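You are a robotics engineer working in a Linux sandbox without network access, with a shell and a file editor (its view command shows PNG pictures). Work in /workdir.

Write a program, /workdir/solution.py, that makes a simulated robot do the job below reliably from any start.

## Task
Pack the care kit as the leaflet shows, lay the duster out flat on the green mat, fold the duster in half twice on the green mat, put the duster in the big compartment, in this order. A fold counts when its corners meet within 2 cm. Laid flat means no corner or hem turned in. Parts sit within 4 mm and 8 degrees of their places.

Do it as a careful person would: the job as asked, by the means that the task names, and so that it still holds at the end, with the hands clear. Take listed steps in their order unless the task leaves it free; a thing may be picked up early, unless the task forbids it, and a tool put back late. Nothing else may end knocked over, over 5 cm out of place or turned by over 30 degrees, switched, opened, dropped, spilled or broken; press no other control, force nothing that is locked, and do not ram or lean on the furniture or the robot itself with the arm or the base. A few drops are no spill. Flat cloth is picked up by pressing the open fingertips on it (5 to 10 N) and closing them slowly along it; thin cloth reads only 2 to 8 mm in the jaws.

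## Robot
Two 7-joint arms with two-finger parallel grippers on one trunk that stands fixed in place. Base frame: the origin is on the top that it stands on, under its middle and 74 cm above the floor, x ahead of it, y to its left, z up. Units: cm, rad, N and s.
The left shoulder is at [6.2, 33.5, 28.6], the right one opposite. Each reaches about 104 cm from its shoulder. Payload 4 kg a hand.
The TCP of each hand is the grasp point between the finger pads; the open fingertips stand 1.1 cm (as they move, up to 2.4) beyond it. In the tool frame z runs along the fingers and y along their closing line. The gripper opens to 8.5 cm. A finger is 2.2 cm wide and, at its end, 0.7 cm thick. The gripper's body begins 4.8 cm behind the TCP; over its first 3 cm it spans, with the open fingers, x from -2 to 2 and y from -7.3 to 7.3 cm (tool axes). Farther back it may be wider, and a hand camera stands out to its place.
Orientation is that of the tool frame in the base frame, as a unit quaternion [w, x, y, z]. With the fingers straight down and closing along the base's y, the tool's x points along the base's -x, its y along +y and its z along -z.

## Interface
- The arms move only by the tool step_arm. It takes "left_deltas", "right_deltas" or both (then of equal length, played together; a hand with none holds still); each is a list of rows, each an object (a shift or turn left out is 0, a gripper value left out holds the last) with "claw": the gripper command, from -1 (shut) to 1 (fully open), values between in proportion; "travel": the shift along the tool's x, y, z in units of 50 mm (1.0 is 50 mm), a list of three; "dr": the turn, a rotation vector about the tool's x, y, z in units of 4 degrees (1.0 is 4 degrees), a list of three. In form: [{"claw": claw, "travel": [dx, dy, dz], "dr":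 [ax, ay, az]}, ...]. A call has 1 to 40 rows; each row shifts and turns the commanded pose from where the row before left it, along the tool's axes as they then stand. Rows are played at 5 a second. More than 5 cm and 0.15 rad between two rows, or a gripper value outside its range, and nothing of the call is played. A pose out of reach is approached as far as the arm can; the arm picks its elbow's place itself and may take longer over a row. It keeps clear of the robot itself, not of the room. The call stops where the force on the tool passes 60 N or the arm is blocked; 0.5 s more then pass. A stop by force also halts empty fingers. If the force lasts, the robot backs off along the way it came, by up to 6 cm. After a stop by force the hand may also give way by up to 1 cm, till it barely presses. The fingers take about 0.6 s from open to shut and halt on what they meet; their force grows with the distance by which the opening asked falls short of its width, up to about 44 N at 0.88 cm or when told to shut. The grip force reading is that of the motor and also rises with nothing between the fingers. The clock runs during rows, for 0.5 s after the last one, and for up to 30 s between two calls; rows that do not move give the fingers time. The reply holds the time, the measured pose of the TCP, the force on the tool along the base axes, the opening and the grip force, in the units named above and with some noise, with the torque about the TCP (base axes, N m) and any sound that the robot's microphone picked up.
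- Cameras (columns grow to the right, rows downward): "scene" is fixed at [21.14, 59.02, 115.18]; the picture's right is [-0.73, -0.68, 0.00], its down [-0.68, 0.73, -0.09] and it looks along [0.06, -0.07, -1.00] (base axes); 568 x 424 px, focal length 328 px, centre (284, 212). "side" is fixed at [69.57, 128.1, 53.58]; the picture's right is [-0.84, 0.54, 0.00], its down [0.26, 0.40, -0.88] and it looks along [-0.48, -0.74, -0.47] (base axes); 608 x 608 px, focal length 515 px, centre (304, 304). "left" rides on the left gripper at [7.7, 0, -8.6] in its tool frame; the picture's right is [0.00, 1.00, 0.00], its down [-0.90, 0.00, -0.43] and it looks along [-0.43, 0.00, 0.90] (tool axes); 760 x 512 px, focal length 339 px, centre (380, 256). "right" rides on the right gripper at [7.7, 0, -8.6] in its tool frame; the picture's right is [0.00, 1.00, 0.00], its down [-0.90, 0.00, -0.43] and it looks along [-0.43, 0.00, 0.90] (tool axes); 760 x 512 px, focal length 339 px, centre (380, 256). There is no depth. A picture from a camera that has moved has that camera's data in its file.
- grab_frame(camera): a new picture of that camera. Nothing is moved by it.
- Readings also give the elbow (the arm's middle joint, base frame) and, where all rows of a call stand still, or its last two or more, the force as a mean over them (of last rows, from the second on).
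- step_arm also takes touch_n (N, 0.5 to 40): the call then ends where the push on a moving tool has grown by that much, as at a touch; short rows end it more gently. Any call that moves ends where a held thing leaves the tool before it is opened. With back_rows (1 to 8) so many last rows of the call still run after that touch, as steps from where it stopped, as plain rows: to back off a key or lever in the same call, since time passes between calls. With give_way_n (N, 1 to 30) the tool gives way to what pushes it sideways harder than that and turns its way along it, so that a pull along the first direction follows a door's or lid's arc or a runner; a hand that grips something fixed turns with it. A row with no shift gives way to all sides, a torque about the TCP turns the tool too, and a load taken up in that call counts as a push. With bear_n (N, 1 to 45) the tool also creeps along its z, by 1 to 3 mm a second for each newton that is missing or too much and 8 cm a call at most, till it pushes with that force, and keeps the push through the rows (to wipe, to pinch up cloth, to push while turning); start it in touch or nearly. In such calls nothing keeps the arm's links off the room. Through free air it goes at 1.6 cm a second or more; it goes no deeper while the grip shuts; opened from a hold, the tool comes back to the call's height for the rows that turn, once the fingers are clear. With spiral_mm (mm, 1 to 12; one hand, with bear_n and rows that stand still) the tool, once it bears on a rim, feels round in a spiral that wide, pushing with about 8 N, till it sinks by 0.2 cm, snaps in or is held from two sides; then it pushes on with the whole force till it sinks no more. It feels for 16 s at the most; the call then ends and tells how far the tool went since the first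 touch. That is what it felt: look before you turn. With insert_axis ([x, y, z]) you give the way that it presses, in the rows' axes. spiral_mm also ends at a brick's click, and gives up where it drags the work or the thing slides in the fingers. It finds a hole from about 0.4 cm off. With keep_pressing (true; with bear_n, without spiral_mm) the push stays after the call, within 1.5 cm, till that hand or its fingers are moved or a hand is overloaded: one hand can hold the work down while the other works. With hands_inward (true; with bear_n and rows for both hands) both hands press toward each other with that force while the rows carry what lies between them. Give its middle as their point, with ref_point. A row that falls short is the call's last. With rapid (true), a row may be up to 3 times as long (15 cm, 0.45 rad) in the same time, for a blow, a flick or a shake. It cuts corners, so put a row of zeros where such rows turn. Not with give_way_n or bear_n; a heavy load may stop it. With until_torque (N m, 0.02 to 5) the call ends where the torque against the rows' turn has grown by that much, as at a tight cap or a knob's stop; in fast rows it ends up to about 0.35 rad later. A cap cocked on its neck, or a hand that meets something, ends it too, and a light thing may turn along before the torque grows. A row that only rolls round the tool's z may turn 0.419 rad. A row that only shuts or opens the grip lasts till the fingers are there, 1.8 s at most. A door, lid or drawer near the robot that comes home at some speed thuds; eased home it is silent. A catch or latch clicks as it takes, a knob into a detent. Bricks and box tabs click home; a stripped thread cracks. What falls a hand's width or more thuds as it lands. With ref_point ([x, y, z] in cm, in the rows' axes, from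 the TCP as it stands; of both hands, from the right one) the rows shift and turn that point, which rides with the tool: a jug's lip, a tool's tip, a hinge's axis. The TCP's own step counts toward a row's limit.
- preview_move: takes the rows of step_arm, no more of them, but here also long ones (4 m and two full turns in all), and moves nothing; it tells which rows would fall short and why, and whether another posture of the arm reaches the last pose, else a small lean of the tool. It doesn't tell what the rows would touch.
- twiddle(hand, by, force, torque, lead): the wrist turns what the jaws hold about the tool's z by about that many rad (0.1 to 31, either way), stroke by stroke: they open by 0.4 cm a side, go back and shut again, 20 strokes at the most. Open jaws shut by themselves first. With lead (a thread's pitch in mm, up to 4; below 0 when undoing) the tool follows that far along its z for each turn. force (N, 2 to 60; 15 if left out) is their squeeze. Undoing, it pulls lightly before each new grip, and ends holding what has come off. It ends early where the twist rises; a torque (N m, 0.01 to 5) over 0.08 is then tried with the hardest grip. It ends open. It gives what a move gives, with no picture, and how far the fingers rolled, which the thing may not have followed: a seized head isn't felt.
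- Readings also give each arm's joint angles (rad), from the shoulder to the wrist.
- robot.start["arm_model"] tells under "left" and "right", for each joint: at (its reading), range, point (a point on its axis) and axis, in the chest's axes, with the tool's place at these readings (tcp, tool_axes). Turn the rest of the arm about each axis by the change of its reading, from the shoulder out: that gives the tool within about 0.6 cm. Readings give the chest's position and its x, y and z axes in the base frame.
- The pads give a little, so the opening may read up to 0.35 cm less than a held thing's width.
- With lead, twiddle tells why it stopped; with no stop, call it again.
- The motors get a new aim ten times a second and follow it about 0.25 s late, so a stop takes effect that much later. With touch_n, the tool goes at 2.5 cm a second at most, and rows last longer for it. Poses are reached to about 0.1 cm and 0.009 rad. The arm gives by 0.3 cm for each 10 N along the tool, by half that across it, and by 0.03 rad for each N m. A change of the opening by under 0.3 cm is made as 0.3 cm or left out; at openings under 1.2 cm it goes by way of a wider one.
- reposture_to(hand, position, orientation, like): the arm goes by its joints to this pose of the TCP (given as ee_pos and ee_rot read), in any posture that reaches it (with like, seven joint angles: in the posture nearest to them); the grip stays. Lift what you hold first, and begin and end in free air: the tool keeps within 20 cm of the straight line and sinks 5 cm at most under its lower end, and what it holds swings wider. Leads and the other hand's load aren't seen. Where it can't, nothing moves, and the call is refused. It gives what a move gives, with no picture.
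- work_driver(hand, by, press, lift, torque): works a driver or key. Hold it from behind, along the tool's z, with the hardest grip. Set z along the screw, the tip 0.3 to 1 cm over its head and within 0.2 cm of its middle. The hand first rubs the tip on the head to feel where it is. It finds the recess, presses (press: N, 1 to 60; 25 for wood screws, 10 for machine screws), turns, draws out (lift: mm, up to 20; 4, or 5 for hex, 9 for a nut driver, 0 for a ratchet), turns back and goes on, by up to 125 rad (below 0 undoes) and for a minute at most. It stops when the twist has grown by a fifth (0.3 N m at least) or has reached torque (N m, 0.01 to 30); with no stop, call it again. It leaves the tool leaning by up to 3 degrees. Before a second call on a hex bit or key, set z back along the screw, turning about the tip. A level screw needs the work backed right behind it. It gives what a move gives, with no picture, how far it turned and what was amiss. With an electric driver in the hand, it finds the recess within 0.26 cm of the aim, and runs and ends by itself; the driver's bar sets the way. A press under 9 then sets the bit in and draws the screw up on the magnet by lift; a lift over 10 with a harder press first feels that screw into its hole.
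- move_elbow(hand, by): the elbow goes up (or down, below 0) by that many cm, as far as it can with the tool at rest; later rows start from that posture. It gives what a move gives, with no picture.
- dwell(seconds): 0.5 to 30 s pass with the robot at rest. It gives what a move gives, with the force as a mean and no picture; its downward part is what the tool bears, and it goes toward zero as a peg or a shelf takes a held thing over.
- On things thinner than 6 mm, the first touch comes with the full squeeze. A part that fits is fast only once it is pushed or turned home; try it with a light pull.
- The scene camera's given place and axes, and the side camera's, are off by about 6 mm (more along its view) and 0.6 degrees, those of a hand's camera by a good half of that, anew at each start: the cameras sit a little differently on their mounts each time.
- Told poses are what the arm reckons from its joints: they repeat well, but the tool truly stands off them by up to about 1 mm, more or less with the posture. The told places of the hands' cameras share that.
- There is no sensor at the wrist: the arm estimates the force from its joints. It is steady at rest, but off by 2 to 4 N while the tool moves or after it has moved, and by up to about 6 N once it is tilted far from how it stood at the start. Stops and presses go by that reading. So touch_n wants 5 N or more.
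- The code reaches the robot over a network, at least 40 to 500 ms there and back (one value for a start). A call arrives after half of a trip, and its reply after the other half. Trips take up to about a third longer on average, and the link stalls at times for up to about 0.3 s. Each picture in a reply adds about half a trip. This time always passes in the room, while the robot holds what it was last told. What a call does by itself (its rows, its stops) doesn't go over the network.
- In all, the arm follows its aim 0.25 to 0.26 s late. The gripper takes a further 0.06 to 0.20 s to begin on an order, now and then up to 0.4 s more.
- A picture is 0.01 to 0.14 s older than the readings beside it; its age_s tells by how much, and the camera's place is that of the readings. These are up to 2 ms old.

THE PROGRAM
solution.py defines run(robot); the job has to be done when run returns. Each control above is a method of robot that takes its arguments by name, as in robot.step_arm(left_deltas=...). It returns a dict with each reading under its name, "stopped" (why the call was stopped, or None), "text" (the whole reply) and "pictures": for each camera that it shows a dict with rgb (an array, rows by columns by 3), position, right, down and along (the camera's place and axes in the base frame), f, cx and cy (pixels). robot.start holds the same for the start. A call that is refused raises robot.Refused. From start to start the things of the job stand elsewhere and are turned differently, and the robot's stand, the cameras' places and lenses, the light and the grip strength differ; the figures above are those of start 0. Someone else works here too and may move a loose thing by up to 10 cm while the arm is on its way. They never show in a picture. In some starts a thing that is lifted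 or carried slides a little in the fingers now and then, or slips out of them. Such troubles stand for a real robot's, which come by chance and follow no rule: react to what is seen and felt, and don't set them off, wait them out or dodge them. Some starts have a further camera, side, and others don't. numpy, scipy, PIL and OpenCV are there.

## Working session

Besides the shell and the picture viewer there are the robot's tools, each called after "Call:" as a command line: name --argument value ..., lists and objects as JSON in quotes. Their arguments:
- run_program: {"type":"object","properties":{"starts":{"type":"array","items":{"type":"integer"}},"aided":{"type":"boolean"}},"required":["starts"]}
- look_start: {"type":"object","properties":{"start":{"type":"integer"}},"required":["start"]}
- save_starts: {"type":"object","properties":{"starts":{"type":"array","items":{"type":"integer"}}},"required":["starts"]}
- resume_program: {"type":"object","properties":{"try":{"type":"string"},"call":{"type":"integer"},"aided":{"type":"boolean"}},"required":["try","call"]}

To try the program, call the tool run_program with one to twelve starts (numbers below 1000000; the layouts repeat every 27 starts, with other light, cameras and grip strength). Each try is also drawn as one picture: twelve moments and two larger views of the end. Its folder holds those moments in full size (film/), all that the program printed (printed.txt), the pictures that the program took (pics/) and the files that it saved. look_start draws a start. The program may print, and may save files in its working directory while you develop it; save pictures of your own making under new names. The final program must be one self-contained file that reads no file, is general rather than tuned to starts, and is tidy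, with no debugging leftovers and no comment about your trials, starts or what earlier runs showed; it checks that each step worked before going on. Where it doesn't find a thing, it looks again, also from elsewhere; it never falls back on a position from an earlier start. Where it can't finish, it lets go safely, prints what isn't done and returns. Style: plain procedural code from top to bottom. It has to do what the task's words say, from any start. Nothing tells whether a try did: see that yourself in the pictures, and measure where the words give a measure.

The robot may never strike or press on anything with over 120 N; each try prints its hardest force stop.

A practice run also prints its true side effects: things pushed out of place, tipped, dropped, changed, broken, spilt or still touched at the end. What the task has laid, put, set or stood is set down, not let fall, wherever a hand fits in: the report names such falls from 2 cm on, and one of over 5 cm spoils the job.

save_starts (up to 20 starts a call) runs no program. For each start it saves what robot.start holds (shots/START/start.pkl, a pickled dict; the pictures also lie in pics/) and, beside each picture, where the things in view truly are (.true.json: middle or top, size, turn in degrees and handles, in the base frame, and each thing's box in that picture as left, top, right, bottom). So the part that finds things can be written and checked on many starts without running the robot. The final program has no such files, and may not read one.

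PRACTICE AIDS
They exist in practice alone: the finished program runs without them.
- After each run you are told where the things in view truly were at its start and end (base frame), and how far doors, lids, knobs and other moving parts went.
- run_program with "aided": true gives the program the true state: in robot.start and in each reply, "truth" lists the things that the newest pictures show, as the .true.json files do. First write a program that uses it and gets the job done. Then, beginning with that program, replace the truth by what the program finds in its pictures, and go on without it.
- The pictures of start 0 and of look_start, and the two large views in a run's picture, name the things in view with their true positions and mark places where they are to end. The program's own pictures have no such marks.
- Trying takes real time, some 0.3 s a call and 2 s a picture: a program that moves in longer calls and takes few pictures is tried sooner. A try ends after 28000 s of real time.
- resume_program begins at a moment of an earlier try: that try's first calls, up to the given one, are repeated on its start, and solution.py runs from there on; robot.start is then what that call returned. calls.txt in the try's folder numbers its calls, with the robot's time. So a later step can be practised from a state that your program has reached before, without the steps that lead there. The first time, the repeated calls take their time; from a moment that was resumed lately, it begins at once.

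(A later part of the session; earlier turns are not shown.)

```bash
cd /workdir && wc -l src/*.py && cat src/cloth.py
```

```text
  614 src/cloth.py
   17 src/head.py
   48 src/kin.py
  225 src/kit.py
   34 src/main.py
  272 src/motion.py
   35 src/move0.py
  308 src/pack.py
  118 src/see.py
 1671 total

# ---------------------------------------------------------------- seeing the duster
# An outline is a counter-clockwise ring of points, STEP apart. A tip is a convex corner of it.
SIDE, CELL, STEP = 29.8, 0.15, 0.25
ONE_LAYER, TWO_LAYERS, DEPTH = 0.1, 0.21, 2.5
SIGN = {"left": 1, "right": -1}


def across(v):
    return np.array([-v[1], v[0]])


def retreat(goal, hand, **options):
    """Flies to a pose in free air. An arm that falls short on the way is drawn outward and tries again."""
    for x, y, z in ((6, 0, 6), (3, 8, 2), (8, -2, 8), (0, 10, 0)):
        arrived = fly(goal, hand, **options)
        raise_elbows()
        if arrived:
            return
        move({hand: [raised(shifted(S["aim"][hand], (x, SIGN[hand] * y)), z)]})
    raise Unfinished(f"the {hand} arm is stuck")


def park(hand):
    retreat(pose((32, -18), 22, -np.pi / 2) if hand == "right" else pose((20, 74), 28, -2.2), hand)


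def overview(shift):
    """Two pictures from high over the table in front of the left arm, with the right arm out of the way."""
    park("right")
    views = []
    for spot, yaw in (((26, 18.5), -np.pi / 2), ((30, -20.5), -np.pi)):
        retreat(pose(S["shoulder"]["left"][:2] + spot + shift, 35, yaw), "left", gap=8.5)
        views.append(picture())
    return views


def map_of(views, colour, corner, size, z):
    """The cells of the plane at height z that have the colour in every view that shows them."""
    return np.fmin.reduce([from_above(view, mask_of(view, colour), corner, size, z, CELL) for view in views]) > 0.5


def largest_patch(mask):
    rings = cv2.findContours(np.uint8(mask), cv2.RETR_EXTERNAL, cv2.CHAIN_APPROX_NONE)[0]
    return max(rings, key=cv2.contourArea, default=np.zeros((1, 1, 2), np.int32))[:, 0, ::-1]


def find_mat():
    """Finds the middle of the green mat and the table's front edge."""
    for shift in ((0, 0), (7, 0), (4, 10)):
        views, corner = overview(shift), S["shoulder"]["left"][:2] - (20, 40)
        green, pale = [map_of(views, colour, corner, (90, 90), 0.1) for colour in ("mat", "table")]
        ring = largest_patch(cv2.morphologyEx(np.uint8(green), cv2.MORPH_OPEN, np.ones((9, 9))))
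        low, high = ring.min(0), ring.max(0)
        beyond = pale[high[0] + 6:, low[1]:high[1] + 1].mean(1) < 0.5
        if np.all(np.abs((high - low) * CELL - 2 * MAT_HALF) < 2) and beyond.any():
            S["mat"], S["edge"] = corner + CELL * (low + high) / 2, corner[0] + CELL * (high[0] + 6 + beyond.argmax())
            log("MAT", S["mat"], S["edge"], truth("green mat") and truth("green mat")["top"])  # DEV
            return
    raise Unfinished("the green mat was not found")


def outline_in(views, z):
    """The outline of the duster at the height z, on the table or in the big compartment, or None."""
    corner = np.array([0, S["mat"][1] - 56])
    size = (S["edge"] + 5, S["case"][1, 3] + CASE_SIZE[1] / 2 - corner[1])
    brown, orange, tan, bright = [map_of(views, colour, corner, size, z) for colour in ("brown", "orange", "tan", "bright")]
    cells = corner + CELL * np.dstack(np.indices(brown.shape))
    x, y = np.moveaxis((cells - S["case"][:2, 3]) @ S["case"][:2, :2], -1, 0)
    by_case = orange & ((x > DIVIDER_X) | (y < -CASE_SIZE[1] / 2)) | tan & (np.maximum(np.abs(x - COMPARTMENT[0]), np.abs(y)) < 8.7)
    mask = np.where(y > -CASE_SIZE[1] / 2 - 0.6, by_case, np.where(cells[..., 0] < S["edge"] - 0.4, brown, bright | orange))
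    ring = corner + CELL * largest_patch(cv2.morphologyEx(np.uint8(mask), cv2.MORPH_OPEN, np.ones((3, 3))))
    if abs(area(ring)) < 40:
        return None
    ring = ndimage.gaussian_filter1d(ring[::int(np.sign(area(ring)))], 1.5, axis=0, mode="wrap")
    run = np.r_[0, np.cumsum(np.linalg.norm(np.diff(ring, axis=0), axis=1))]
    return np.column_stack([np.interp(np.arange(0, run[-1], STEP), run, c) for c in ring.T])


def area(ring):
    return cv2.contourArea(ring.astype(np.float32), oriented=True)


def tips_on(ring):
    """The outline's tips, each with its index, point, angle, way into the cloth and the ways of its two sides."""
    def arm(sign, near, far):
        ways = np.roll(ring, -sign * far, 0) - np.roll(ring, -sign * near, 0)
        return np.arctan2(ways[:, 1], ways[:, 0])

    sharp = (arm(-1, 0, 10) - arm(1, 0, 10)) % (2 * np.pi)
    ahead, behind = arm(1, 3, 18), arm(-1, 3, 18)
    angle = (behind - ahead + 0.5) % (2 * np.pi) - 0.5
    peaks = np.flatnonzero((sharp == ndimage.minimum_filter1d(sharp, 21, mode="wrap")) & (sharp < 2.5))
    return [dict(k=k, at=ring[k], angle=angle[k], way=heading(ahead[k] + angle[k] / 2), ahead=heading(ahead[k]), behind=heading(behind[k]))
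            for k in peaks]


def bow(ring, a, b):
    """How far the outline strays from the straight line on its way from one tip to another."""
    between = np.roll(ring, -a["k"], 0)[:(b["k"] - a["k"]) % len(ring) + 1]
    return np.abs((between - a["at"]) @ across(unit(b["at"] - a["at"]))).max()


def look_at_compartment():
    views = [view_from(compartment() + shift, 24, yaw) for shift, yaw in (((0, 3), -np.pi / 2), ((-2, -6), -np.pi))]
    case_in(views)
    return views


def look_at_duster(z):
    """The duster's outline at the height z over what it lies on. Looks from elsewhere while it is not seen."""
    for shift in ((0, 0), (7, 0), (4, 10), (4, -8)):
        views = overview(shift)
        S["last views"] = views  # DEV
        ring = outline_in(views, z)
        if ring is None or ring[:, 1].min() > S["case"][1, 3] - CASE_SIZE[1] / 2 - 1:
            ring = outline_in(look_at_compartment(), z + FLOOR_Z - MAT_Z)
        if ring is not None:
            return ring
    raise Unfinished("the duster was not found")


def box_of(ring):
    """The corners of the four-sided figure that fits the outline's sides, counter-clockwise from the near right one."""
    corners = cv2.boxPoints(cv2.minAreaRect(ring.astype(np.float32))).astype(float)
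    corners = corners[np.argsort(bearing((corners - corners.mean(0)).T))]
    for _ in range(2):
        lines = []
        for a, b in zip(corners, np.roll(corners, -1, 0)):
            along, off = (ring - a) @ (b - a) / np.sum((b - a) ** 2), (ring - a) @ across(unit(b - a))
            side = ring[(np.abs(along - 0.5) < 0.4) & (np.abs(off) < 4)]
            line = cv2.fitLine(np.float32(side if len(side) > 9 else [a, b]), cv2.DIST_HUBER, 0.2, 0.01, 0.01).ravel()
            lines.append(np.r_[across(line[:2]), across(line[:2]) @ line[2:]])
        corners = np.array([np.linalg.lstsq(np.array([p, q])[:, :2], [p[2], q[2]], rcond=None)[0] for p, q in zip(np.roll(lines, 1, 0), lines)])
    return corners


def has_shape(ring, size, short, over, blunt):
    """Whether the outline is a rectangle of this size along x and y, with its sides short or over and its corners blunt by no more."""
    corners = box_of(ring)
    off = np.linalg.norm(np.roll(corners, -1, 0) - corners, axis=1) - np.tile(size, 2)
    log("shape?", size, area(ring) / np.prod(size), area(ring) / area(corners), off, distance.cdist(corners, ring).min(1))  # DEV
    return np.all([-off < short, off < over, distance.cdist(corners, ring).min(1) < blunt]) and area(ring) > 0.96 * area(corners)


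def top_layer_off(view, corner, ways, z):
    """How far inside of the corner the topmost layer ends. The view shows its hems as fine steps in the brightness."""
    cell, cells = 0.05, np.moveaxis(np.mgrid[-2:12:280j, -2:12:280j], 0, -1)
    uv = project(view, np.dstack([corner + cells @ ways, np.full(cells.shape[:2], z)]))
    mask, shade = sample(mask_of(view, "tan"), uv), np.log(np.nan_to_num(sample(view["img"], uv)[..., :2].sum(2)) + 0.02)
    cloth = ndimage.binary_fill_holes(mask > 0.5)
    inner = ndimage.binary_erosion(cloth, iterations=6, border_value=1)
    slopes = [ndimage.gaussian_filter(shade, 1.2, order=order) * inner for order in ((1, 0), (0, 1))]
    slopes = np.dstack([slope - ndimage.gaussian_filter(slope, 4) for slope in slopes])
    near, steps = np.moveaxis(np.mgrid[-12:13, -12:13], 0, -1), 0
    for normal in heading(np.arange(12) * np.pi / 12).T:
        line = np.exp(-(near @ normal) ** 2 - (near @ across(normal)) ** 2 / 72)
        steps = np.maximum(steps, np.abs(cv2.filter2D(slopes @ normal, -1, line)))
    grain = np.median(steps[inner]) if inner.any() else np.inf
    S["steps"] = steps / grain, cloth  # DEV
    ends, reach = np.isfinite(mask) & ~cloth | inner & (steps > 3.2 * grain), np.arange(0, 11.5, cell)
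    rays = [ends[tuple(np.int32((2 + reach * heading(angle)[:, None]) / cell))] for angle in np.linspace(0.25, 1.32, 15)]
    return np.percentile([reach[ray].max(initial=0) for ray in rays], 22)


def corners_meet(corners, spine):
    """Looks closely at the folded duster's open corner, given the angle toward which its last fold faces."""
    k = np.argmax(corners @ heading(spine + 0.75 * np.pi))
    ways = np.array([unit(corners[(k + step) % 4] - corners[k]) for step in (1, -1)])
    views = [view_from(corners[k] + 6 * ways.sum(0), 17, yaw) for yaw in (-np.pi, -np.pi / 2)]
    offs = [top_layer_off(view, corners[k], ways, surface(corners[k]) + 0.5) for view in views]
    log("CORNER VIEW", S["nkeep"], k, corners[k], offs); dus("corner")  # DEV
    return max(offs) < 1.7


def compartment():
    return carried(S["case"], np.r_[COMPARTMENT, 0])[:2]


def put_in(ring):
    return np.abs((ring - compartment()) @ S["case"][:2, :2]).max() < 9.4


# ---------------------------------------------------------------- handling the duster

def surface(point):
    return MAT_Z if np.all(np.abs(point - S["mat"]) < MAT_HALF) else ground_at(np.r_[point, 0])


def upright_at(point, z, yaw):
    return pose(point, z + TIP, yaw)


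def low_pose(hand, point, z, yaw, beside, slack):
    """The easiest pose with both shut fingertips at the point and the height z, within about the slack of the yaw; its cost first."""
    swing, lean = [a.ravel() for a in np.meshgrid(np.linspace(-1.2, 1.2, 17), np.linspace(-0.75, 0.75, 21))]
    way = heading(yaw + swing).T
    back = TIP * np.sin(lean) - np.clip(lean * 2, -0.5, 0.5)
    poses = np.column_stack([point - way * back[:, None], z + TIP * np.cos(lean) + 1.1 * np.abs(np.sin(lean)), yaw + swing, way * lean[:, None]])
    cost = 3 * strain(hand, poses, beside) + 3 * np.abs(lean) + 0.5 * np.abs(swing) + 4 * np.maximum(0, np.abs(swing) - slack)
    return cost.min(), poses[cost.argmin()]


def tipped(point, z, yaw, lean):
    """The pose with the shut fingertips at the point and the height z."""
    p = pose((0, 0), 0, yaw, lean)
    p[:3] = np.r_[point, z] - tips_of(p)
    return p


def scooping(point, z, yaw, lean, gap):
    """The pose, leaned along the closing line, with the lower fingertip at the point and the height z."""
    p = pose(point, z, yaw, lean)
    R = axes(p)
    p[:3] += gap / 2 * R[:, 1] * np.sign(R[2, 1]) - fingertips(gap) * R[:, 2]
    return p


def held():
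    return [hand for hand in HANDS if ONE_LAYER < opening(hand) < 2]


def come_over(poses, height, gap):
    """Brings the hands to this height over the poses. Tells whether they got there."""
    for hand in sorted(poses):
        fly(raised(poses[hand], height), hand, gap=gap)
    raise_elbows()
    return all(np.linalg.norm(tips_of(S["aim"][h]) - tips_of(raised(p, height))) < 3 for h, p in poses.items())


def come_down(poses, gap):
    """Brings the hands over the poses and down to them. Tells whether they got there."""
    legs = (10, 5), (3, 1.5, 0.6, 0)
    return come_over(poses, 10, gap) and all(move({h: [raised(p, z) for z in leg] for h, p in poses.items()}) for leg in legs)


def pinch(poses, gap):
    """Presses the open fingertips on the cloth, shuts them at the poses and lifts a little. Returns the hands that hold cloth."""
    gaps = gap * np.r_[1, np.linspace(1, 0, 7), 0, 0]
    paths = {h: [p + np.r_[(TIP - fingertips(g)) * axes(p)[:, 2], 0, 0, 0] for g in gaps] for h, p in poses.items()}
    if not come_down({h: raised(path[0], 0.2) for h, path in paths.items()}, gap):
        return []
    if not move(paths, gap=gaps, bear_n=7):
        grip(poses, 0)
    log("pinched", {h: (opening(h), force(h)[2], measured(h)[2] - poses[h][2]) for h in poses})  # DEV
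    move({h: [raised(p, 2.5)] for h, p in poses.items()}, step=1)
    S["aim"].update({h: measured(h) for h in poses})
    rel("lifted")  # DEV
    return held()


def let_go(hands, gap=3.0, sweeps=None):
    """Opens the fingers, sweeps the loose flap outward with them, draws them off along themselves and lifts the hands."""
    grip(hands, gap)
    if sweeps:
        move({h: [shifted(S["aim"][h], sweeps[h])] for h in hands}, step=1)
    back = {h: S["aim"][h] - np.r_[4 * axes(S["aim"][h])[:, 2], 0, 0, 0] for h in hands}
    glide({h: [p, raised(p, 6)] for h, p in back.items()}, step=2.5)


def set_down(hands):
    """Lowers what the hands still hold, over the free table, and lets go."""
    if held():
        spots = {h: tips_of(S["aim"][h])[:2] for h in held()}
        spots = {h: np.clip(spot, (14, 0), (S["edge"] - 8, S["mat"][1] + 12)) for h, spot in spots.items()}
        glide({h: [upright_at(spots[h], z, S["aim"][h][3]) for z in (tips_of(S["aim"][h])[2], surface(spots[h]) + 1.5)] for h in spots}, step=3)
    let_go(hands)


def span_now():
    return tips_of(S["aim"]["left"])[:2] - tips_of(S["aim"]["right"])[:2]


def stretch(most):
    """Moves the hands apart until the cloth between them is taut, to this span at most. Returns a span that leaves it a little slack."""
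    more = max(0, most - np.linalg.norm(span_now()))
    loose = move({h: [shifted(S["aim"][h], (0, SIGN[h] * more / 2))] for h in HANDS}, step=0.4, touch_n=6)
    log("stretched", most - more, np.linalg.norm(span_now()), {h: (force(h), opening(h)) for h in HANDS}, S["reply"]["stopped"])  # DEV
    return np.linalg.norm(span_now()) - (0 if loose else 1)


# ---------------------------------------------------------------- opening the duster out
# What trails last when hanging cloth is drawn onto the table is a corner. With one corner held and any other spot, it is the next corner.

def easy_yaw(yaw):
    return np.clip(yaw, -4.0, -0.6)


def trail(hand):
    """Lets the duster hang from one hand and draws it down along the table, toward that hand's side. Tells whether that went well."""
    let_go([other(hand)])
    park(other(hand))
    now, way = S["aim"][hand], ((-19, 38), (-16, 32), (-5, 17), (14, 3), (20, 1.5))
    path = [upright_at((29, min(S["mat"][1] - 14, 29) + SIGN[hand] * y), z, easy_yaw(now[3])) for y, z in way]
    return glide({hand: [upright_at((29, now[1]), max(now[2], 24), now[3])] + path}, step=3.5)


def spread():
    """Lets the duster hang taut between the hands and draws it over the table's front edge toward the robot. Tells whether both held on."""
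    line, middle = span_now(), np.mean([tips_of(S["aim"][h])[:2] for h in HANDS], axis=0)
< truncated lines 312-348 >
...0] < 1:
                best = cost, p
                S["chosen"] = {hand: tip}; S["spot"] = p  # DEV
    return best[1]


def look_beside(hand):
    """The free hand lets go and looks, while the other one holds on. Returns the outline, or None."""
    let_go([hand])
    if not fly(pose((33, S["mat"][1] + 10), 35, -np.pi / 2) if hand == "left" else pose((38, S["mat"][1] - 23), 35, -np.pi), hand, gap=8.5):
        return None
    raise_elbows()
    views = [picture(hand)]
    S["last views"] = views * 2  # DEV
    return outline_in(views, 0.4)


def open_out(ring):
    """Hand over hand: one hand keeps its hold while the other takes the corner that trails, until a whole hem lies on the far side."""
    hand, trailing, misses, spreads = "left", np.zeros(2), 0, 0
    for _ in range(14):
        p = plan_pinch(hand, ring, trailing, misses) if spreads < 2 and misses < 2 else None
        show(hand if p is not None else "none", ring, tips_on(ring), S.get("chosen"))  # DEV
        if p is not None:
            misses = 0 if hand in pinch({hand: p}, 4 + misses) else misses + 1
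        if len(held()) == 2 and spread():
            trailing, spreads = np.array([1, 0]), spreads + 1
            hand = hand if opening(hand) > max(0.38, opening(other(hand))) else other(hand)
        elif not held() or p is None and not spreads + misses:
            break
        elif p is None or not misses:
            hand = other(held()[0])
            trailing, misses, spreads = np.array([0, SIGN[hand]]), 0, 0
            if not trail(other(hand)):
                break
            dus("trailed")  # DEV
        ring = look_beside(hand)
        seen(ring, 0, False)  # DEV
        if ring is None or far_hem(ring, 0.35 * spreads):
            break
    set_down(HANDS)


# ---------------------------------------------------------------- laying the duster flat
# A pinch creases the cloth, and a creased corner stays turned in. So the corners are slid over the table's edge and taken by their faces.

def far_hem(ring, slack):
    """The tips at the ends of a whole hem on the duster's far side, for each hand; or None. Slack, from 0 to 1, makes the test milder."""
    for a, b in itertools.permutations(tips_on(ring), 2):
        line = b["at"] - a["at"]
        square = all(abs(tip["angle"] - 1.53) < 0.35 + 0.4 * slack for tip in (a, b))
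        whole = 25.5 - slack < np.linalg.norm(line) < 31.5 and bow(ring, a, b) < 2.9 + 0.4 * slack
        if square and whole and unit(line)[1] > 0.75 - 0.17 * slack and area(ring) > (0.45 - 0.03 * slack) * SIDE ** 2:
            S["chosen"] = {"right": a, "left": b}  # DEV
            return {"right": a, "left": b}
    corners = box_of(ring)
    line = corners[2] - corners[1]
    if area(ring) > 0.65 * SIDE ** 2 and abs(np.linalg.norm(line) - SIDE) < 1.5 and distance.cdist(corners[1:3], ring).min(1).max() < 2.5:
        S["chosen"] = {}  # DEV
        return {h: dict(at=corners[k], way=unit(across(line) - SIGN[h] * line)) for h, k in (("right", 1), ("left", 2))}
    return None


def slide(starts, goals, turns):
    """Both hands press on the duster at their starts and slide it to their goals, each turning by so much."""
    shares = np.r_[0, 0, 0, np.linspace(0, 1, 2 + int(max(np.linalg.norm(goals[h] - starts[h]) for h in HANDS) / 0.8))]
    spots = {h: starts[h] + shares[:, None] * (goals[h] - starts[h]) for h in HANDS}
    marks = [both_eased({h: upright_at(spots[h][k], surface(spots[h][k]) + 0.3, (t - 1) * turns[h] - np.pi / 2) for h in HANDS})
             for k, t in enumerate(shares)]
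    if come_down(marks[0], 0):
        move({h: [mark[h] for mark in marks] for h in HANDS}, step=1.2, bear_n=8)
    dus("slid")  # DEV
    glide({h: [raised(S["aim"][h], 9)] for h in HANDS}, step=3)


def slide_hem(hem, beyond):
    """Slides the hem's corners to so far beyond the table's front edge, well away from the case, and draws it straight."""
    starts = {h: tip["at"] + 6.4 * tip["way"] for h, tip in hem.items()}
    y = np.clip(np.mean(list(starts.values()), axis=0)[1], 28, S["mat"][1] - 9.5)
    slide(starts, {h: np.array([S["edge"] + beyond - 4.5, y + 10.1 * SIGN[h]]) for h in HANDS},
          {h: np.clip(wrap(bearing((-1, -SIGN[h])) - bearing(hem[h]["way"])), -0.9, 0.9) for h in HANDS})


def at_edge(hand, y, z, gap):
    """The pose that points along the table's front edge, with the lower fingertip just off it at this y and z."""
    back = SIGN[hand] * (np.pi / 2 - 0.25)
    return scooping((S["edge"] + 1.7, y), z, back - np.pi / 2, -1.05 * heading(back), gap)


def take_corners(ring, width):
    """Each hand comes from its side and shuts on the corner that hangs over the table's edge. Tells whether both hold."""
    rim = ring[np.abs(ring[:, 0] - S["edge"] + 0.5) < 1, 1]
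    log("rim", rim.min(initial=99), rim.max(initial=0))  # DEV
    if not len(rim) or not 0.8 < np.ptp(rim) / width < 1.15:
        return False
    sides, gaps = {"right": rim.min(), "left": rim.max()}, np.r_[np.linspace(8.5, 0, 10), 0, 0]
    outside = {h: at_edge(h, sides[h] + 2.5 * SIGN[h], -5, 8.5) for h in HANDS}
    if come_over(outside, 14, 8.5) and move({h: [outside[h], shifted(outside[h], (0, -(2.5 + DEPTH) * SIGN[h]))] for h in HANDS}, step=1.5):
        move({h: [at_edge(h, sides[h] - DEPTH * SIGN[h], 0.2 - 5.2 * gap / 8.5, gap) for gap in gaps] for h in HANDS}, gap=gaps)
    rel("corners")  # DEV
    if len(held()) < 2:
        let_go(HANDS)
    return len(held()) == 2


def rolled(hand, point, z, roll, lean):
    """The pose of a hand that holds a corner from its side, turned over by the share roll, from 0 to 1."""
    return tipped(point, z, (SIGN[hand] * (0.5 - roll) - 0.5) * np.pi, (0, -SIGN[hand] * lean))


def turn_over():
    """Lifts the duster by its far corners, lets it hang and draws it over the table's edge onto the mat. Tells whether both held on.

    The hands end as flat as the left arm's column and the packed case allow, so as not to crease the corners.
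    """
    move({h: [raised(S["aim"][h], 4)] for h in HANDS}, step=1.5)
    span, edge, y = stretch(SIDE - 2 * DEPTH - 0.5), S["edge"], min(S["mat"][1] - 2.5, 43.5)

    def at(hand, x, y, z, roll, lean, slack=0):
        return rolled(hand, (x, y + SIGN[hand] * (span / 2 - slack)), z, roll, lean)

    ends = np.array(list(itertools.product(np.arange(12, 20, 0.5), (0.9, 1.0, 1.08))))
    hard = strain("right", np.array([at("right", x, y, 1.8, 0.95, lean) for x, lean in ends]), S["aim"]["left"])
    end, right = ends[np.argmin(hard + 0.3 * ends[:, 0] + 0.1 * ends[:, 1])]
    points = obstacles(None)
    left = max((lean for lean in np.arange(0.3, 0.9, 0.05) if room_for(at("left", end, y, 2.7, 0.95, lean, 0.7), 2.5, points) > 1.4), default=0.3)
    log("turn over", span, end, right, hard.min(), left)  # DEV
    way = [(edge - 1, tips_of(S["aim"]["left"])[1] - span / 2, 12, 0.2, 1), (edge - 4, y, 24, 0.4, 0.95), (edge - 4, y, 32, 0.5, 0.9),
           (edge + 3, y, 31, 0.5, 0.9), (edge + 1, y, 20, 0.5, 0.9), (edge - 9, y, 9, 0.7, 0.8)]
    lasts = {"left": [(end + 9, y, 4.5, 0.9, left, 0.3), (end, y, 2.7, 0.95, left, 0.7)], "right": [(end + 9, y, 4, 0.9, right), (end, y, 1.8, 0.95, right)]}
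    return len(held()) == 2 and glide({h: [at(h, *mark) for mark in way + lasts[h]] for h in HANDS}, step=3)


def lay_flat(hem):
    """Lays the duster out by its far hem. What hangs over the table's edge cannot be seen, so it is drawn back first."""
    for _ in range(3):
        if hem and max(tip["at"][0] for tip in hem.values()) > S["edge"] - 0.7:
            slide_hem(hem, -6)
            hem = far_hem(look_at_duster(0.3), 1)
        elif hem:
            slide_hem(hem, 2.5)
            ring = look_at_duster(0.2)
            show("slid", ring, tips_on(ring))  # DEV
            if take_corners(ring, SIDE):
                if turn_over():
                    dus("laid")  # DEV
                    let_go(HANDS, 2.5)
                else:
                    if held():
                        trail(held()[0])
                    set_down(HANDS)
            return


def off_mat(corners):
    """By how much the flat duster is off the mat, beyond what the left arm's column forces."""
    farthest = np.maximum(S["mat"] + MAT_HALF, (S["shoulder"]["left"][0] + 5.3 + SIDE, 0))
    return np.max([S["mat"] - MAT_HALF - corners, corners - farthest])


# ---------------------------------------------------------------- folding

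def side_tip(corners, k):
    """The middle of the side that follows the corner k, and the way into the cloth from there."""
    a, b = corners[k], corners[(k + 1) % 4]
    return (a + b) / 2, across(unit(b - a))


def first_fold(corners):
    """Both hands lift the duster by the ends of its middle line, turn it, and draw the two hanging halves down together on the mat.

    The strip then lies with its closed side to the right and one end over the table's edge, ready for the second fold.
    """
    right, left = [far + unit(near - far) * (SIDE + np.linalg.norm(near - far)) / 4 for near, far in (corners[:2], corners[:1:-1])]
    way, half, gap = unit(left - right), np.linalg.norm(left - right) / 2 - 1.4, 5.0
    poses = {"left": low_pose("left", left - 1.4 * way, MAT_Z, bearing(-way) - np.pi, S["aim"]["right"], 0)[1]}
    poses["right"] = low_pose("right", right + 1.4 * way, MAT_Z, bearing(-way), poses["left"], 0)[1]
    drop, start, hems = (SIDE - gap) / 2, (left + right) / 2, np.array([S["edge"] + 2.7 - SIDE / 2, S["mat"][1] - 1.5])
    off_column = np.arcsin(np.clip((29 - hems[0] + half) / (WRIST + TIP), 0, 0.5))

    def at(hand, middle, z, share, lean):
        turn = share * np.pi / 2
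        return tipped(middle + SIGN[hand] * half * heading(np.pi / 2 + turn), z, turn - np.pi * (1 + SIGN[hand] / 2),
                      (-share * off_column * (hand == "left"), lean))

    turning = [(start + t * (hems + (0, 6) - start), drop + 3, t, 0) for t in np.linspace(0, 1, 5)]
    laying = [(hems - (0, y), z, 1, lean) for y, z, lean in ((-5, drop + 0.6, 0), (3.5, drop - 2.5, 0.2), (0.8 * drop, 0.3 * drop, 0.5), (drop, 1.3, 0.6))]
    if len(pinch(poses, gap)) == 2 and glide({h: [at(h, *mark) for mark in turning + laying] for h in HANDS}, step=2.5):
        dus("laid")  # DEV
        let_go(HANDS, 2.5, {h: (0, -2) for h in HANDS})
    else:
        set_down(HANDS)


def second_fold(ring):
    """Both hands take the strip's end that hangs over the table's edge, and turn it over onto the near end."""
    corners = box_of(ring)
    along = unit(corners[1] - corners[0])
    if not take_corners(ring, SIDE / 2) or opening("left") < TWO_LAYERS:
        return let_go(HANDS) if held() else None
    paths = {}
    for hand in HANDS:
        start = tips_of(S["aim"][hand])[:2]
        shift = (SIDE - 2 * (start - corners[0]) @ along) * along
        paths[hand] = [rolled(hand, start + t * shift, z, roll, 1.05) for t, z, roll in
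                       ((0, 3, 0.1), (0.15, 7, 0.25), (0.4, 9.5, 0.45), (0.65, 8.5, 0.65), (0.87, 5, 0.82), (1, 2, 0.93))]
    if glide(paths, step=2) or all(np.linalg.norm(tips_of(S["aim"][h]) - tips_of(paths[h][-1])) < 3 for h in HANDS):
        dus("held")  # DEV
        let_go(HANDS, 2.2)
    else:
        set_down(HANDS)


def put_away(corners, spine):
    """The left hand grips all layers at the last fold, on the side that faces about toward the angle spine.

    The upper finger comes straight down on them, so that they stay in line, while the lower one sweeps along the mat.
    The hand then draws the duster over the wall into the big compartment. Returns the angle toward which that side then faces.
    """
    start, way = min((side_tip(corners, k) for k in range(4)), key=lambda side: side[1] @ heading(spine))
    spine, point, middle, lean = bearing(-way), start + 2.2 * way, compartment(), 0.5
    gaps = 4.4 * np.r_[1, np.linspace(1, 0, 10), 0, 0]
    closing = [scooping(point - gap * np.cos(lean) * way, surface(start) + z, spine - np.pi / 2, lean * way, gap)
               for gap, z in zip(np.maximum(gaps, 0.8), np.interp(gaps, (0, 2), (0.69, 0.39)))]
    marks = [(point - 0.5 * way, surface(start) + 2.3, 0), (point - 1.5 * way + (0, 3), 3.8, 0.3), (point - 0.5 * way + (0, 8), 4.8, 0.7)]
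    marks = [mark for k, mark in enumerate(marks) if k == 0 or mark[0][1] < middle[1] - 8]
    marks += [(middle + (0, y), z, 1) for y, z in ((-19, 6), (-6, 6), (1, 4.5)) if middle[1] + y > marks[-1][0][1] + 2] + [(middle + (0, 6), 2.3, 1)]
    turns = [spine + t * (np.pi / 2 - spine) for _, _, t in marks]
    path = [tipped(spot, z, turn - np.pi / 2, -lean * heading(turn)) for (spot, z, _), turn in zip(marks, turns)]
    if room_for(closing[0], gaps[0], obstacles(None)) < 0.1:
        return spine
    if come_down({"left": closing[0]}, gaps[0]):
        move({"left": closing}, gap=gaps)
        dus("scooped"); rel("scooped")  # DEV
    if held() and glide({"left": path}, step=1.8):
        dus("put")  # DEV
        let_go(["left"], 2.4)
    else:
        set_down(["left"])
    return S["aim"]["left"][3] + np.pi / 2


def duster_job():
    """Takes the next step that the duster's look calls for, until it lies folded twice in the big compartment."""
    folds, spine, steps = 0, 0, []
    while steps.count(open_out) < 14:
        ring = look_at_duster(0.4 + 0.3 * folds)
        corners = box_of(ring)
        seen(ring, folds, False)  # DEV
        tries = collections.Counter(itertools.takewhile(lambda step: step is not open_out, steps[::-1]))
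        blunt = np.array([0.87, 1.15, 1.15, 0.7]) + np.clip(0.12 * (steps.count(lay_flat) - 4), 0, 0.5)
        flat = has_shape(ring, (SIDE, SIDE), 1.5, 1.2, blunt) and off_mat(corners) < 2.5
        strip = folds > 0 and has_shape(ring, (SIDE, SIDE / 2), (5, 1.5, 5, 1.5), (1, 0.9, 1, 0.7), (1.3, 2, 2, 1.3)) and corners_meet(corners, 0)
        packet = folds == 2 and has_shape(ring, (SIDE / 2, SIDE / 2), 2, 1.1, 1.4) and corners_meet(corners, spine)
        if packet and put_in(ring):
            show("done", ring)  # DEV
            return
        if packet and tries[put_away] < 4:
            show("put", ring)  # DEV
            look_at_compartment()
            spine, step = put_away(corners, spine), put_away
        elif strip and tries[second_fold] < 3:
            show("fold2", ring)  # DEV
            second_fold(ring)
            folds, spine, step = 2, 0, second_fold
        elif flat and tries[first_fold] < 3:
            show("fold1", ring)  # DEV
            first_fold(corners)
            folds, step = 1, first_fold
        elif far_hem(ring, 1) and tries[lay_flat] < (7 if area(ring) > 0.65 * SIDE ** 2 else not folds):
            show("hem", ring, tips_on(ring), S["chosen"])  # DEV
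            lay_flat(far_hem(ring, 1))
            folds, step = 0, lay_flat
        else:
            open_out(ring)
            folds, step = 0, open_out
        steps.append(step)
    raise Unfinished("the duster is not folded twice and in the big compartment")
```

```bash
cd /workdir && cat src/main.py src/head.py src/motion.py
```

```text
# ---------------------------------------------------------------- the job

def give_up():
    """Sets down what the hands hold, over the mat where that is known, and lifts them clear."""
    for hand in HANDS:
        if 0.12 < opening(hand) < 5 and S["reply"][hand + "_gripper_force"] > 5:
            now = S["aim"][hand]
            spot = work_spot() if hand == "left" and "mat" in S else now[:2]
            fly(pose(spot, max(now[2], CLEAR_Z + 2.5), now[3]), hand)
            move({hand: [raised(S["aim"][hand], TIP + 0.5 - S["aim"][hand][2])]}, step=0.5, touch_n=6)
        grip([hand], min(8.5, opening(hand) + 2))
        glide({hand: [raised(S["aim"][hand], max(0, 20 - S["aim"][hand][2]))]})


def run(robot):
    robot = Counted(robot)  # DEV
    begin(robot)
    S.update(parts={}, packed=[], missed=[])
    S["limit"] = LIMIT  # DEV
    undone = ["packing the kit", "laying out, folding and putting away the duster", "the last check of the kit"]
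    try:
        park("right")
        note_parts(find_case())
        find_mat()
        for step in (pack_kit, duster_job, pack_kit):
            step()
            log("STEP DONE", step.__name__)  # DEV
            undone.pop(0)
        print("Done: the kit is packed, and the duster lies folded twice in the big compartment.")
    except (Unfinished, robot.Refused) as trouble:
        print(f"Stopped, as {trouble}. Not done: {'; '.join(undone)}.")
        with contextlib.suppress(robot.Refused):
            give_up()
import collections
import contextlib
import functools
import itertools

import cv2
import numpy as np
from scipy import ndimage, optimize
from scipy.spatial import distance
from scipy.spatial.transform import Rotation

HANDS = ("left", "right")
S = {}


class Unfinished(Exception):
    """A step that could not be done."""

# ---------------------------------------------------------------- poses and moves
# A pose is [x, y, z, yaw, lean_x, lean_y]: the fingers point down, tipped toward the lean by its length in rad.
# At yaw 0 the hand camera looks toward +x and the fingers close along y.

UPPER_ARM, FOREARM, WRIST, TIP = 42.1, 31.4, 31.0, 2.35
HAND_SPOTS = np.array([[0, 0, -WRIST], [0, 0, -23], [0, 0, -16], [0, 0, -9], [0, 4, -6], [0, -4, -6], [7.7, 0, -8.6], [0, 0, 0]])
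OFF_COLUMN = np.array([17, 15, 13.5, 10.5, 9.3, 9.3, 10.5, 7.5])
RADII = np.array([6.5, 6, 5.5, 4.8, 3, 3, 4, 2] + [6.5] * 6)


def rot(v):
    return Rotation.from_rotvec(np.asarray(v, float)).as_matrix()


def rotvec(R):
    return Rotation.from_matrix(R).as_rotvec()


def unit(v):
    v = np.asarray(v, float)
    return v / (np.linalg.norm(v) + 1e-12)


def heading(angle):
    return np.array([np.cos(angle), np.sin(angle)])


def bearing(v):
    return np.arctan2(v[1], v[0])


def wrap(angle, period=2 * np.pi):
    return (angle + period / 2) % period - period / 2


def pose(xy, z, yaw, lean=(0, 0)):
    return np.array([xy[0], xy[1], z, yaw, lean[0], lean[1]], float)


def raised(p, dz):
    return p + [0, 0, dz, 0, 0, 0]


def shifted(p, xy):
    return p + [xy[0], xy[1], 0, 0, 0, 0]


def axes(p):
    return rot([p[5], -p[4], 0]) @ rot([0, 0, p[3]]) @ np.diag([-1.0, 1.0, -1.0])


def place_of(numbers):
    """The place for a shift and a rotation vector, six numbers in all."""
    place = np.eye(4)
    place[:3, :3], place[:3, 3] = rot(numbers[3:]), numbers[:3]
    return place


def flat_place(xy, z, yaw):
    return place_of([xy[0], xy[1], z, 0, 0, yaw])


def carried(place, points):
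    return np.asarray(points, float) @ place[:3, :3].T + place[:3, 3]


def fingertips(gap):
    """How far the fingertips stand beyond the TCP at this opening."""
    return np.sqrt(5.7 ** 2 - (gap / 2 - 0.6) ** 2) - 3.3


def tips_of(p):
    return p[:3] + TIP * axes(p)[:, 2]


def tool_place(p):
    place = np.eye(4)
    place[:3, :3], place[:3, 3] = axes(p), p[:3]
    return place


def pose_of(xyz, R, yaw_near):
    lean = unit(R[:2, 2]) * np.arctan2(np.linalg.norm(R[:2, 2]), -R[2, 2])
    yaw = bearing(-(rot([-lean[1], lean[0], 0]) @ R)[:, 0])
    return pose(xyz, xyz[2], yaw_near + wrap(yaw - yaw_near), lean)


def measured(hand):
    """The pose that the arm reports, with the yaw unwound to match its last joint."""
    reply = S["reply"]
    xyz = np.array(reply[hand + "_ee_pos"])
    R = Rotation.from_quat(np.roll(reply[hand + "_ee_rot"], -1)).as_matrix()
    joint = reply[hand + "_joint angles"][6] * (-1 if hand == "left" else 1)
    return pose_of(xyz, R, bearing(xyz - WRIST * R[:, 2] - S["shoulder"][hand]) - np.pi + joint)


def opening(hand):
    return S["reply"][hand + "_opening"]


def force(hand):
    return np.array(S["reply"][hand + "_contact_force"])


def rows_along(poses, gaps=None):
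    """step_arm rows that lead through the poses, one row for each after the first."""
    rows = []
    for i in range(1, len(poses)):
        R = axes(poses[i - 1])
        row = {"travel": (R.T @ (poses[i][:3] - poses[i - 1][:3]) / 5).tolist(),
               "dr": (rotvec(R.T @ axes(poses[i])) / np.radians(4)).tolist()}
        if gaps is not None:
            row["claw"] = float(np.clip(gaps[i - 1] / 4.25 - 1, -1, 1))
        rows.append(row)
    return rows


def move(paths, step=4.0, gap=None, **options):
    """Plays straight legs through each hand's waypoints, the hands in step. Tells whether no stop came."""
    paths = {h: np.vstack([S["aim"][h], p]) for h, p in paths.items()}
    dense = {h: [p[0]] for h, p in paths.items()}
    for leg in range(1, len(next(iter(paths.values())))):
        count = max(1, int(np.ceil(row_count(np.array([p[leg] - p[leg - 1] for p in paths.values()]), step).max() - 1e-6)))
        while max(np.linalg.norm(rotvec(axes(a).T @ axes(b))) for p in paths.values()
                  for a, b in itertools.pairwise(np.linspace(p[leg - 1], p[leg], count + 1))) > 0.148:
            count += 1
        for h, p in paths.items():
            dense[h] += list(np.linspace(p[leg - 1], p[leg], count + 1)[1:])
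    total = len(next(iter(dense.values()))) - 1
    gaps = None if gap is None else np.interp(np.linspace(0, 1, total), np.linspace(0, 1, np.size(gap)), np.ravel(gap))
    rows = {h: rows_along(d, gaps) for h, d in dense.items()}
    for first in range(0, total, 40):
        S["reply"] = S["robot"].step_arm(**{h + "_deltas": r[first:first + 40] for h, r in rows.items()}, **options)
        short = False
        for h in paths:
            S["aim"][h] = dense[h][min(first + 40, total)]
            off = measured(h) - S["aim"][h]
            short |= np.linalg.norm(off[:3]) > 1.2 or np.abs(off[3:]).max() > 0.08
        log("move", {h: (S["aim"][h], measured(h) - S["aim"][h], force(h), opening(h), S["reply"][h + "_joint angles"], S["reply"][h + "_elbow"]) for h in paths}, S["reply"]["stopped"])  # DEV
        trace({h: (dense[h][first:first + 41], S["reply"][h + "_joint angles"]) for h in paths})  # DEV
        if S["reply"]["stopped"] or short:
            log("SHORT", {h: (S["aim"][h], measured(h), S["reply"][h + "_joint angles"]) for h in paths}, S["reply"]["stopped"], remarks())  # DEV
            for h in paths:
                S["aim"][h] = measured(h)
            return False
    return True


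def grip(hands, gap):
    for _ in range(2):
        S["reply"] = S["robot"].step_arm(**{h + "_deltas": [{"claw": float(np.clip(gap / 4.25 - 1, -1, 1))}] for h in hands})
        if not S["reply"]["stopped"]:
            return
        log("GRIP STOP", S["reply"]["stopped"], remarks())  # DEV
        S["aim"].update({h: measured(h) for h in hands})


def other(hand):
    return HANDS[hand == "left"]


def placed(poses, spots):
    """Where the spots of the tool lie at each of the poses."""
    zero = np.zeros(len(poses))
    R = (Rotation.from_rotvec(np.c_[poses[:, 5], -poses[:, 4], zero]) * Rotation.from_rotvec(np.c_[zero, zero, poses[:, 3]])).as_matrix()
    return poses[:, None, :3] + (np.asarray(spots) * [-1, 1, -1]) @ R.transpose(0, 2, 1)


def skeleton(hand, poses):
    """Points along the arm at each pose, with the elbow up: the wrist comes first and the elbow last."""
    spots, top = placed(poses, HAND_SPOTS), S["shoulder"][hand]
    wrist = spots[:, 0]
    reach = np.linalg.norm(wrist - top, axis=1, keepdims=True)
    out = (wrist - top) / reach
    up = ([0, 0, 1] - out * out[:, 2:]) / np.sqrt(1.0001 - out[:, 2:] ** 2)
    along = np.clip((UPPER_ARM ** 2 - FOREARM ** 2 + reach ** 2) / (2 * reach), 0, UPPER_ARM)
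    elbow = top + along * out + np.sqrt(UPPER_ARM ** 2 - along ** 2) * up
    links = [end + (elbow - end) * share for end, share in ((top, 0.25), (top, 0.5), (top, 0.75), (wrist, 0.33), (wrist, 0.67), (top, 1))]
    return np.concatenate([spots, np.stack(links, 1)], 1)


def strain(hand, poses, beside):
    """For each pose, by how many cm it misses being easy: in reach, off the joints' ends, the left column and the other arm."""
    arm, top = skeleton(hand, poses), S["shoulder"][hand]
    wrist = arm[:, 0] - top
    reach = np.linalg.norm(wrist, axis=1)
    forward = np.sum((arm[:, -1] - top)[:, :2] * heading(bearing(wrist.T)).T, axis=1)
    turn = np.abs(poses[:, 3] - bearing(wrist.T) + np.pi)
    spots = arm[:, :len(HAND_SPOTS)]
    bend = np.sum((arm[:, -1] - spots[:, 0]) * (spots[:, -1] - spots[:, 0]), axis=1) / FOREARM
    column = (OFF_COLUMN - np.linalg.norm(spots[..., :2] - S["shoulder"]["left"][:2], axis=2)) * (spots[..., 2] < 42)
    apart = distance.cdist(arm.reshape(-1, 3), skeleton(other(hand), beside[None])[0]).reshape(len(poses), len(RADII), -1)
    overlap = (RADII + RADII[:, None] - apart).max((1, 2))
    return np.maximum(0, [27 - reach, reach - 71.5, 6 - forward, 30 * (turn - 2.75), bend - 11, column.max(1), overlap]).sum(0)


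def eased(hand, p, beside):
    """The pose, leaned about the fingertips as little as is needed to make it easy."""
    if strain(hand, p[None], beside)[0] == 0:
        return p
    best = p
    for size in (1.1, 0.25, 0.06):
        poses = np.tile(best, (121, 1))
        poses[:, 4:] += np.mgrid[-1:1:11j, -1:1:11j].reshape(2, -1).T * size
        poses[:, :3] += tips_of(p) - placed(poses, [(0, 0, TIP)])[:, 0]
        best = poses[np.argmin(strain(hand, poses, beside) + 4 * np.sum((poses[:, 4:] - p[4:]) ** 2, axis=1))]
    return best


def both_eased(poses):
    """The poses of one hand or of both, eased with the other hand where it will be."""
    now = dict(S["aim"], **poses)
    for hand in sorted(poses, reverse=True) * len(poses):
        now[hand] = eased(hand, poses[hand], now[other(hand)])
    return {hand: now[hand] for hand in poses}


def glide(paths, step=4.0, **options):
    """Like move, but the hands lean on the way wherever they have to."""
    out = {h: [S["aim"][h]] for h in paths}
    full = {h: [S["aim"][h]] + list(p) for h, p in paths.items()}
    for leg in range(1, len(next(iter(full.values())))):
        spans = np.array([p[leg] - p[leg - 1] for p in full.values()])
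        shares = np.linspace(0, 1, 1 + int(np.ceil(row_count(spans, 2.5).max() / 2 + 1e-6)))[1:]
        marks = [both_eased({h: p[leg - 1] + t * (p[leg] - p[leg - 1]) for h, p in full.items()}) for t in shares]
        marks = {h: np.array([out[h][-1]] + [m[h] for m in marks]) for h in paths}
        cost = np.r_[0, np.cumsum(np.max([row_count(np.diff(m, axis=0), step) for m in marks.values()], axis=0) + 1e-9)]
        at = np.linspace(0, cost[-1], int(np.ceil(cost[-1])) + 1)[1:]
        for h, m in marks.items():
            out[h] += list(np.column_stack([np.interp(at, cost, m[:, k]) for k in range(6)]))
    return move({h: p[1:] for h, p in out.items()}, step=4.9, **options)


def row_count(spans, step):
    return np.maximum(np.linalg.norm(spans[:, :3], axis=1) / step, np.linalg.norm(spans[:, 3:], axis=1) / 0.135)


def joint_signs(hand):
    return np.array([1, 1, -1, 1, -1, 1, -1]) * np.where(np.arange(7) % 2, 1, 1 if hand == "right" else -1)


def chain(angles):
    """The turn made by joints that roll and bend in turn."""
    return functools.reduce(np.matmul, [rot((0, q, 0) if k % 2 else (0, 0, q)) for k, q in enumerate(angles)])


def raise_elbows():
    """Brings an elbow that has swung aside back over its arm. The hand has to be in free air."""
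    for hand in HANDS:
        now, joints = measured(hand), S["reply"][hand + "_joint angles"]
        wrist, elbow = skeleton(hand, now[None])[0, [0, -1]] - S["shoulder"][hand]
        if np.linalg.norm(elbow + S["shoulder"][hand] - S["reply"][hand + "_elbow"]) > 7 and now[2] > 9:
            out, signs = unit(wrist[:2]), joint_signs(hand)
            like = [bearing(out), np.arctan2(elbow[:2] @ out, elbow[2]), 0, np.arccos(unit(elbow) @ unit(wrist - elbow))]
            roll, bend, spin = Rotation.from_matrix(chain(like).T @ chain(signs * joints)).as_euler("ZYZ")
            if abs(roll) > np.pi / 2:
                roll, bend, spin = wrap(roll + np.pi), -bend, wrap(spin + np.pi)
            before = joints, S["reply"]["clock"], signs * (like + [roll, bend, spin])  # DEV
            with contextlib.suppress(S["robot"].Refused):
                S["reply"] = S["robot"].reposture_to(hand=hand, position=S["reply"][hand + "_ee_pos"], orientation=S["reply"][hand + "_ee_rot"],
                                                     like=(signs * (like + [roll, bend, spin])).tolist())
            S["aim"][hand] = measured(hand)
            log("elbow", hand, before, S["reply"][hand + "_joint angles"], elbow + S["shoulder"][hand] - S["reply"][hand + "_elbow"], remarks())  # DEV


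def begin(robot):
    S.update(robot=robot, reply=robot.start, mount={}, white={}, shoulder={})
    for hand in HANDS:
        joints = np.add(robot.start["arm_model"][hand]["point"], robot.start["chest position"])
        S["shoulder"][hand] = np.r_[joints[0, :2], joints[1, 2]]
    S["aim"] = {hand: measured(hand) for hand in HANDS}
```

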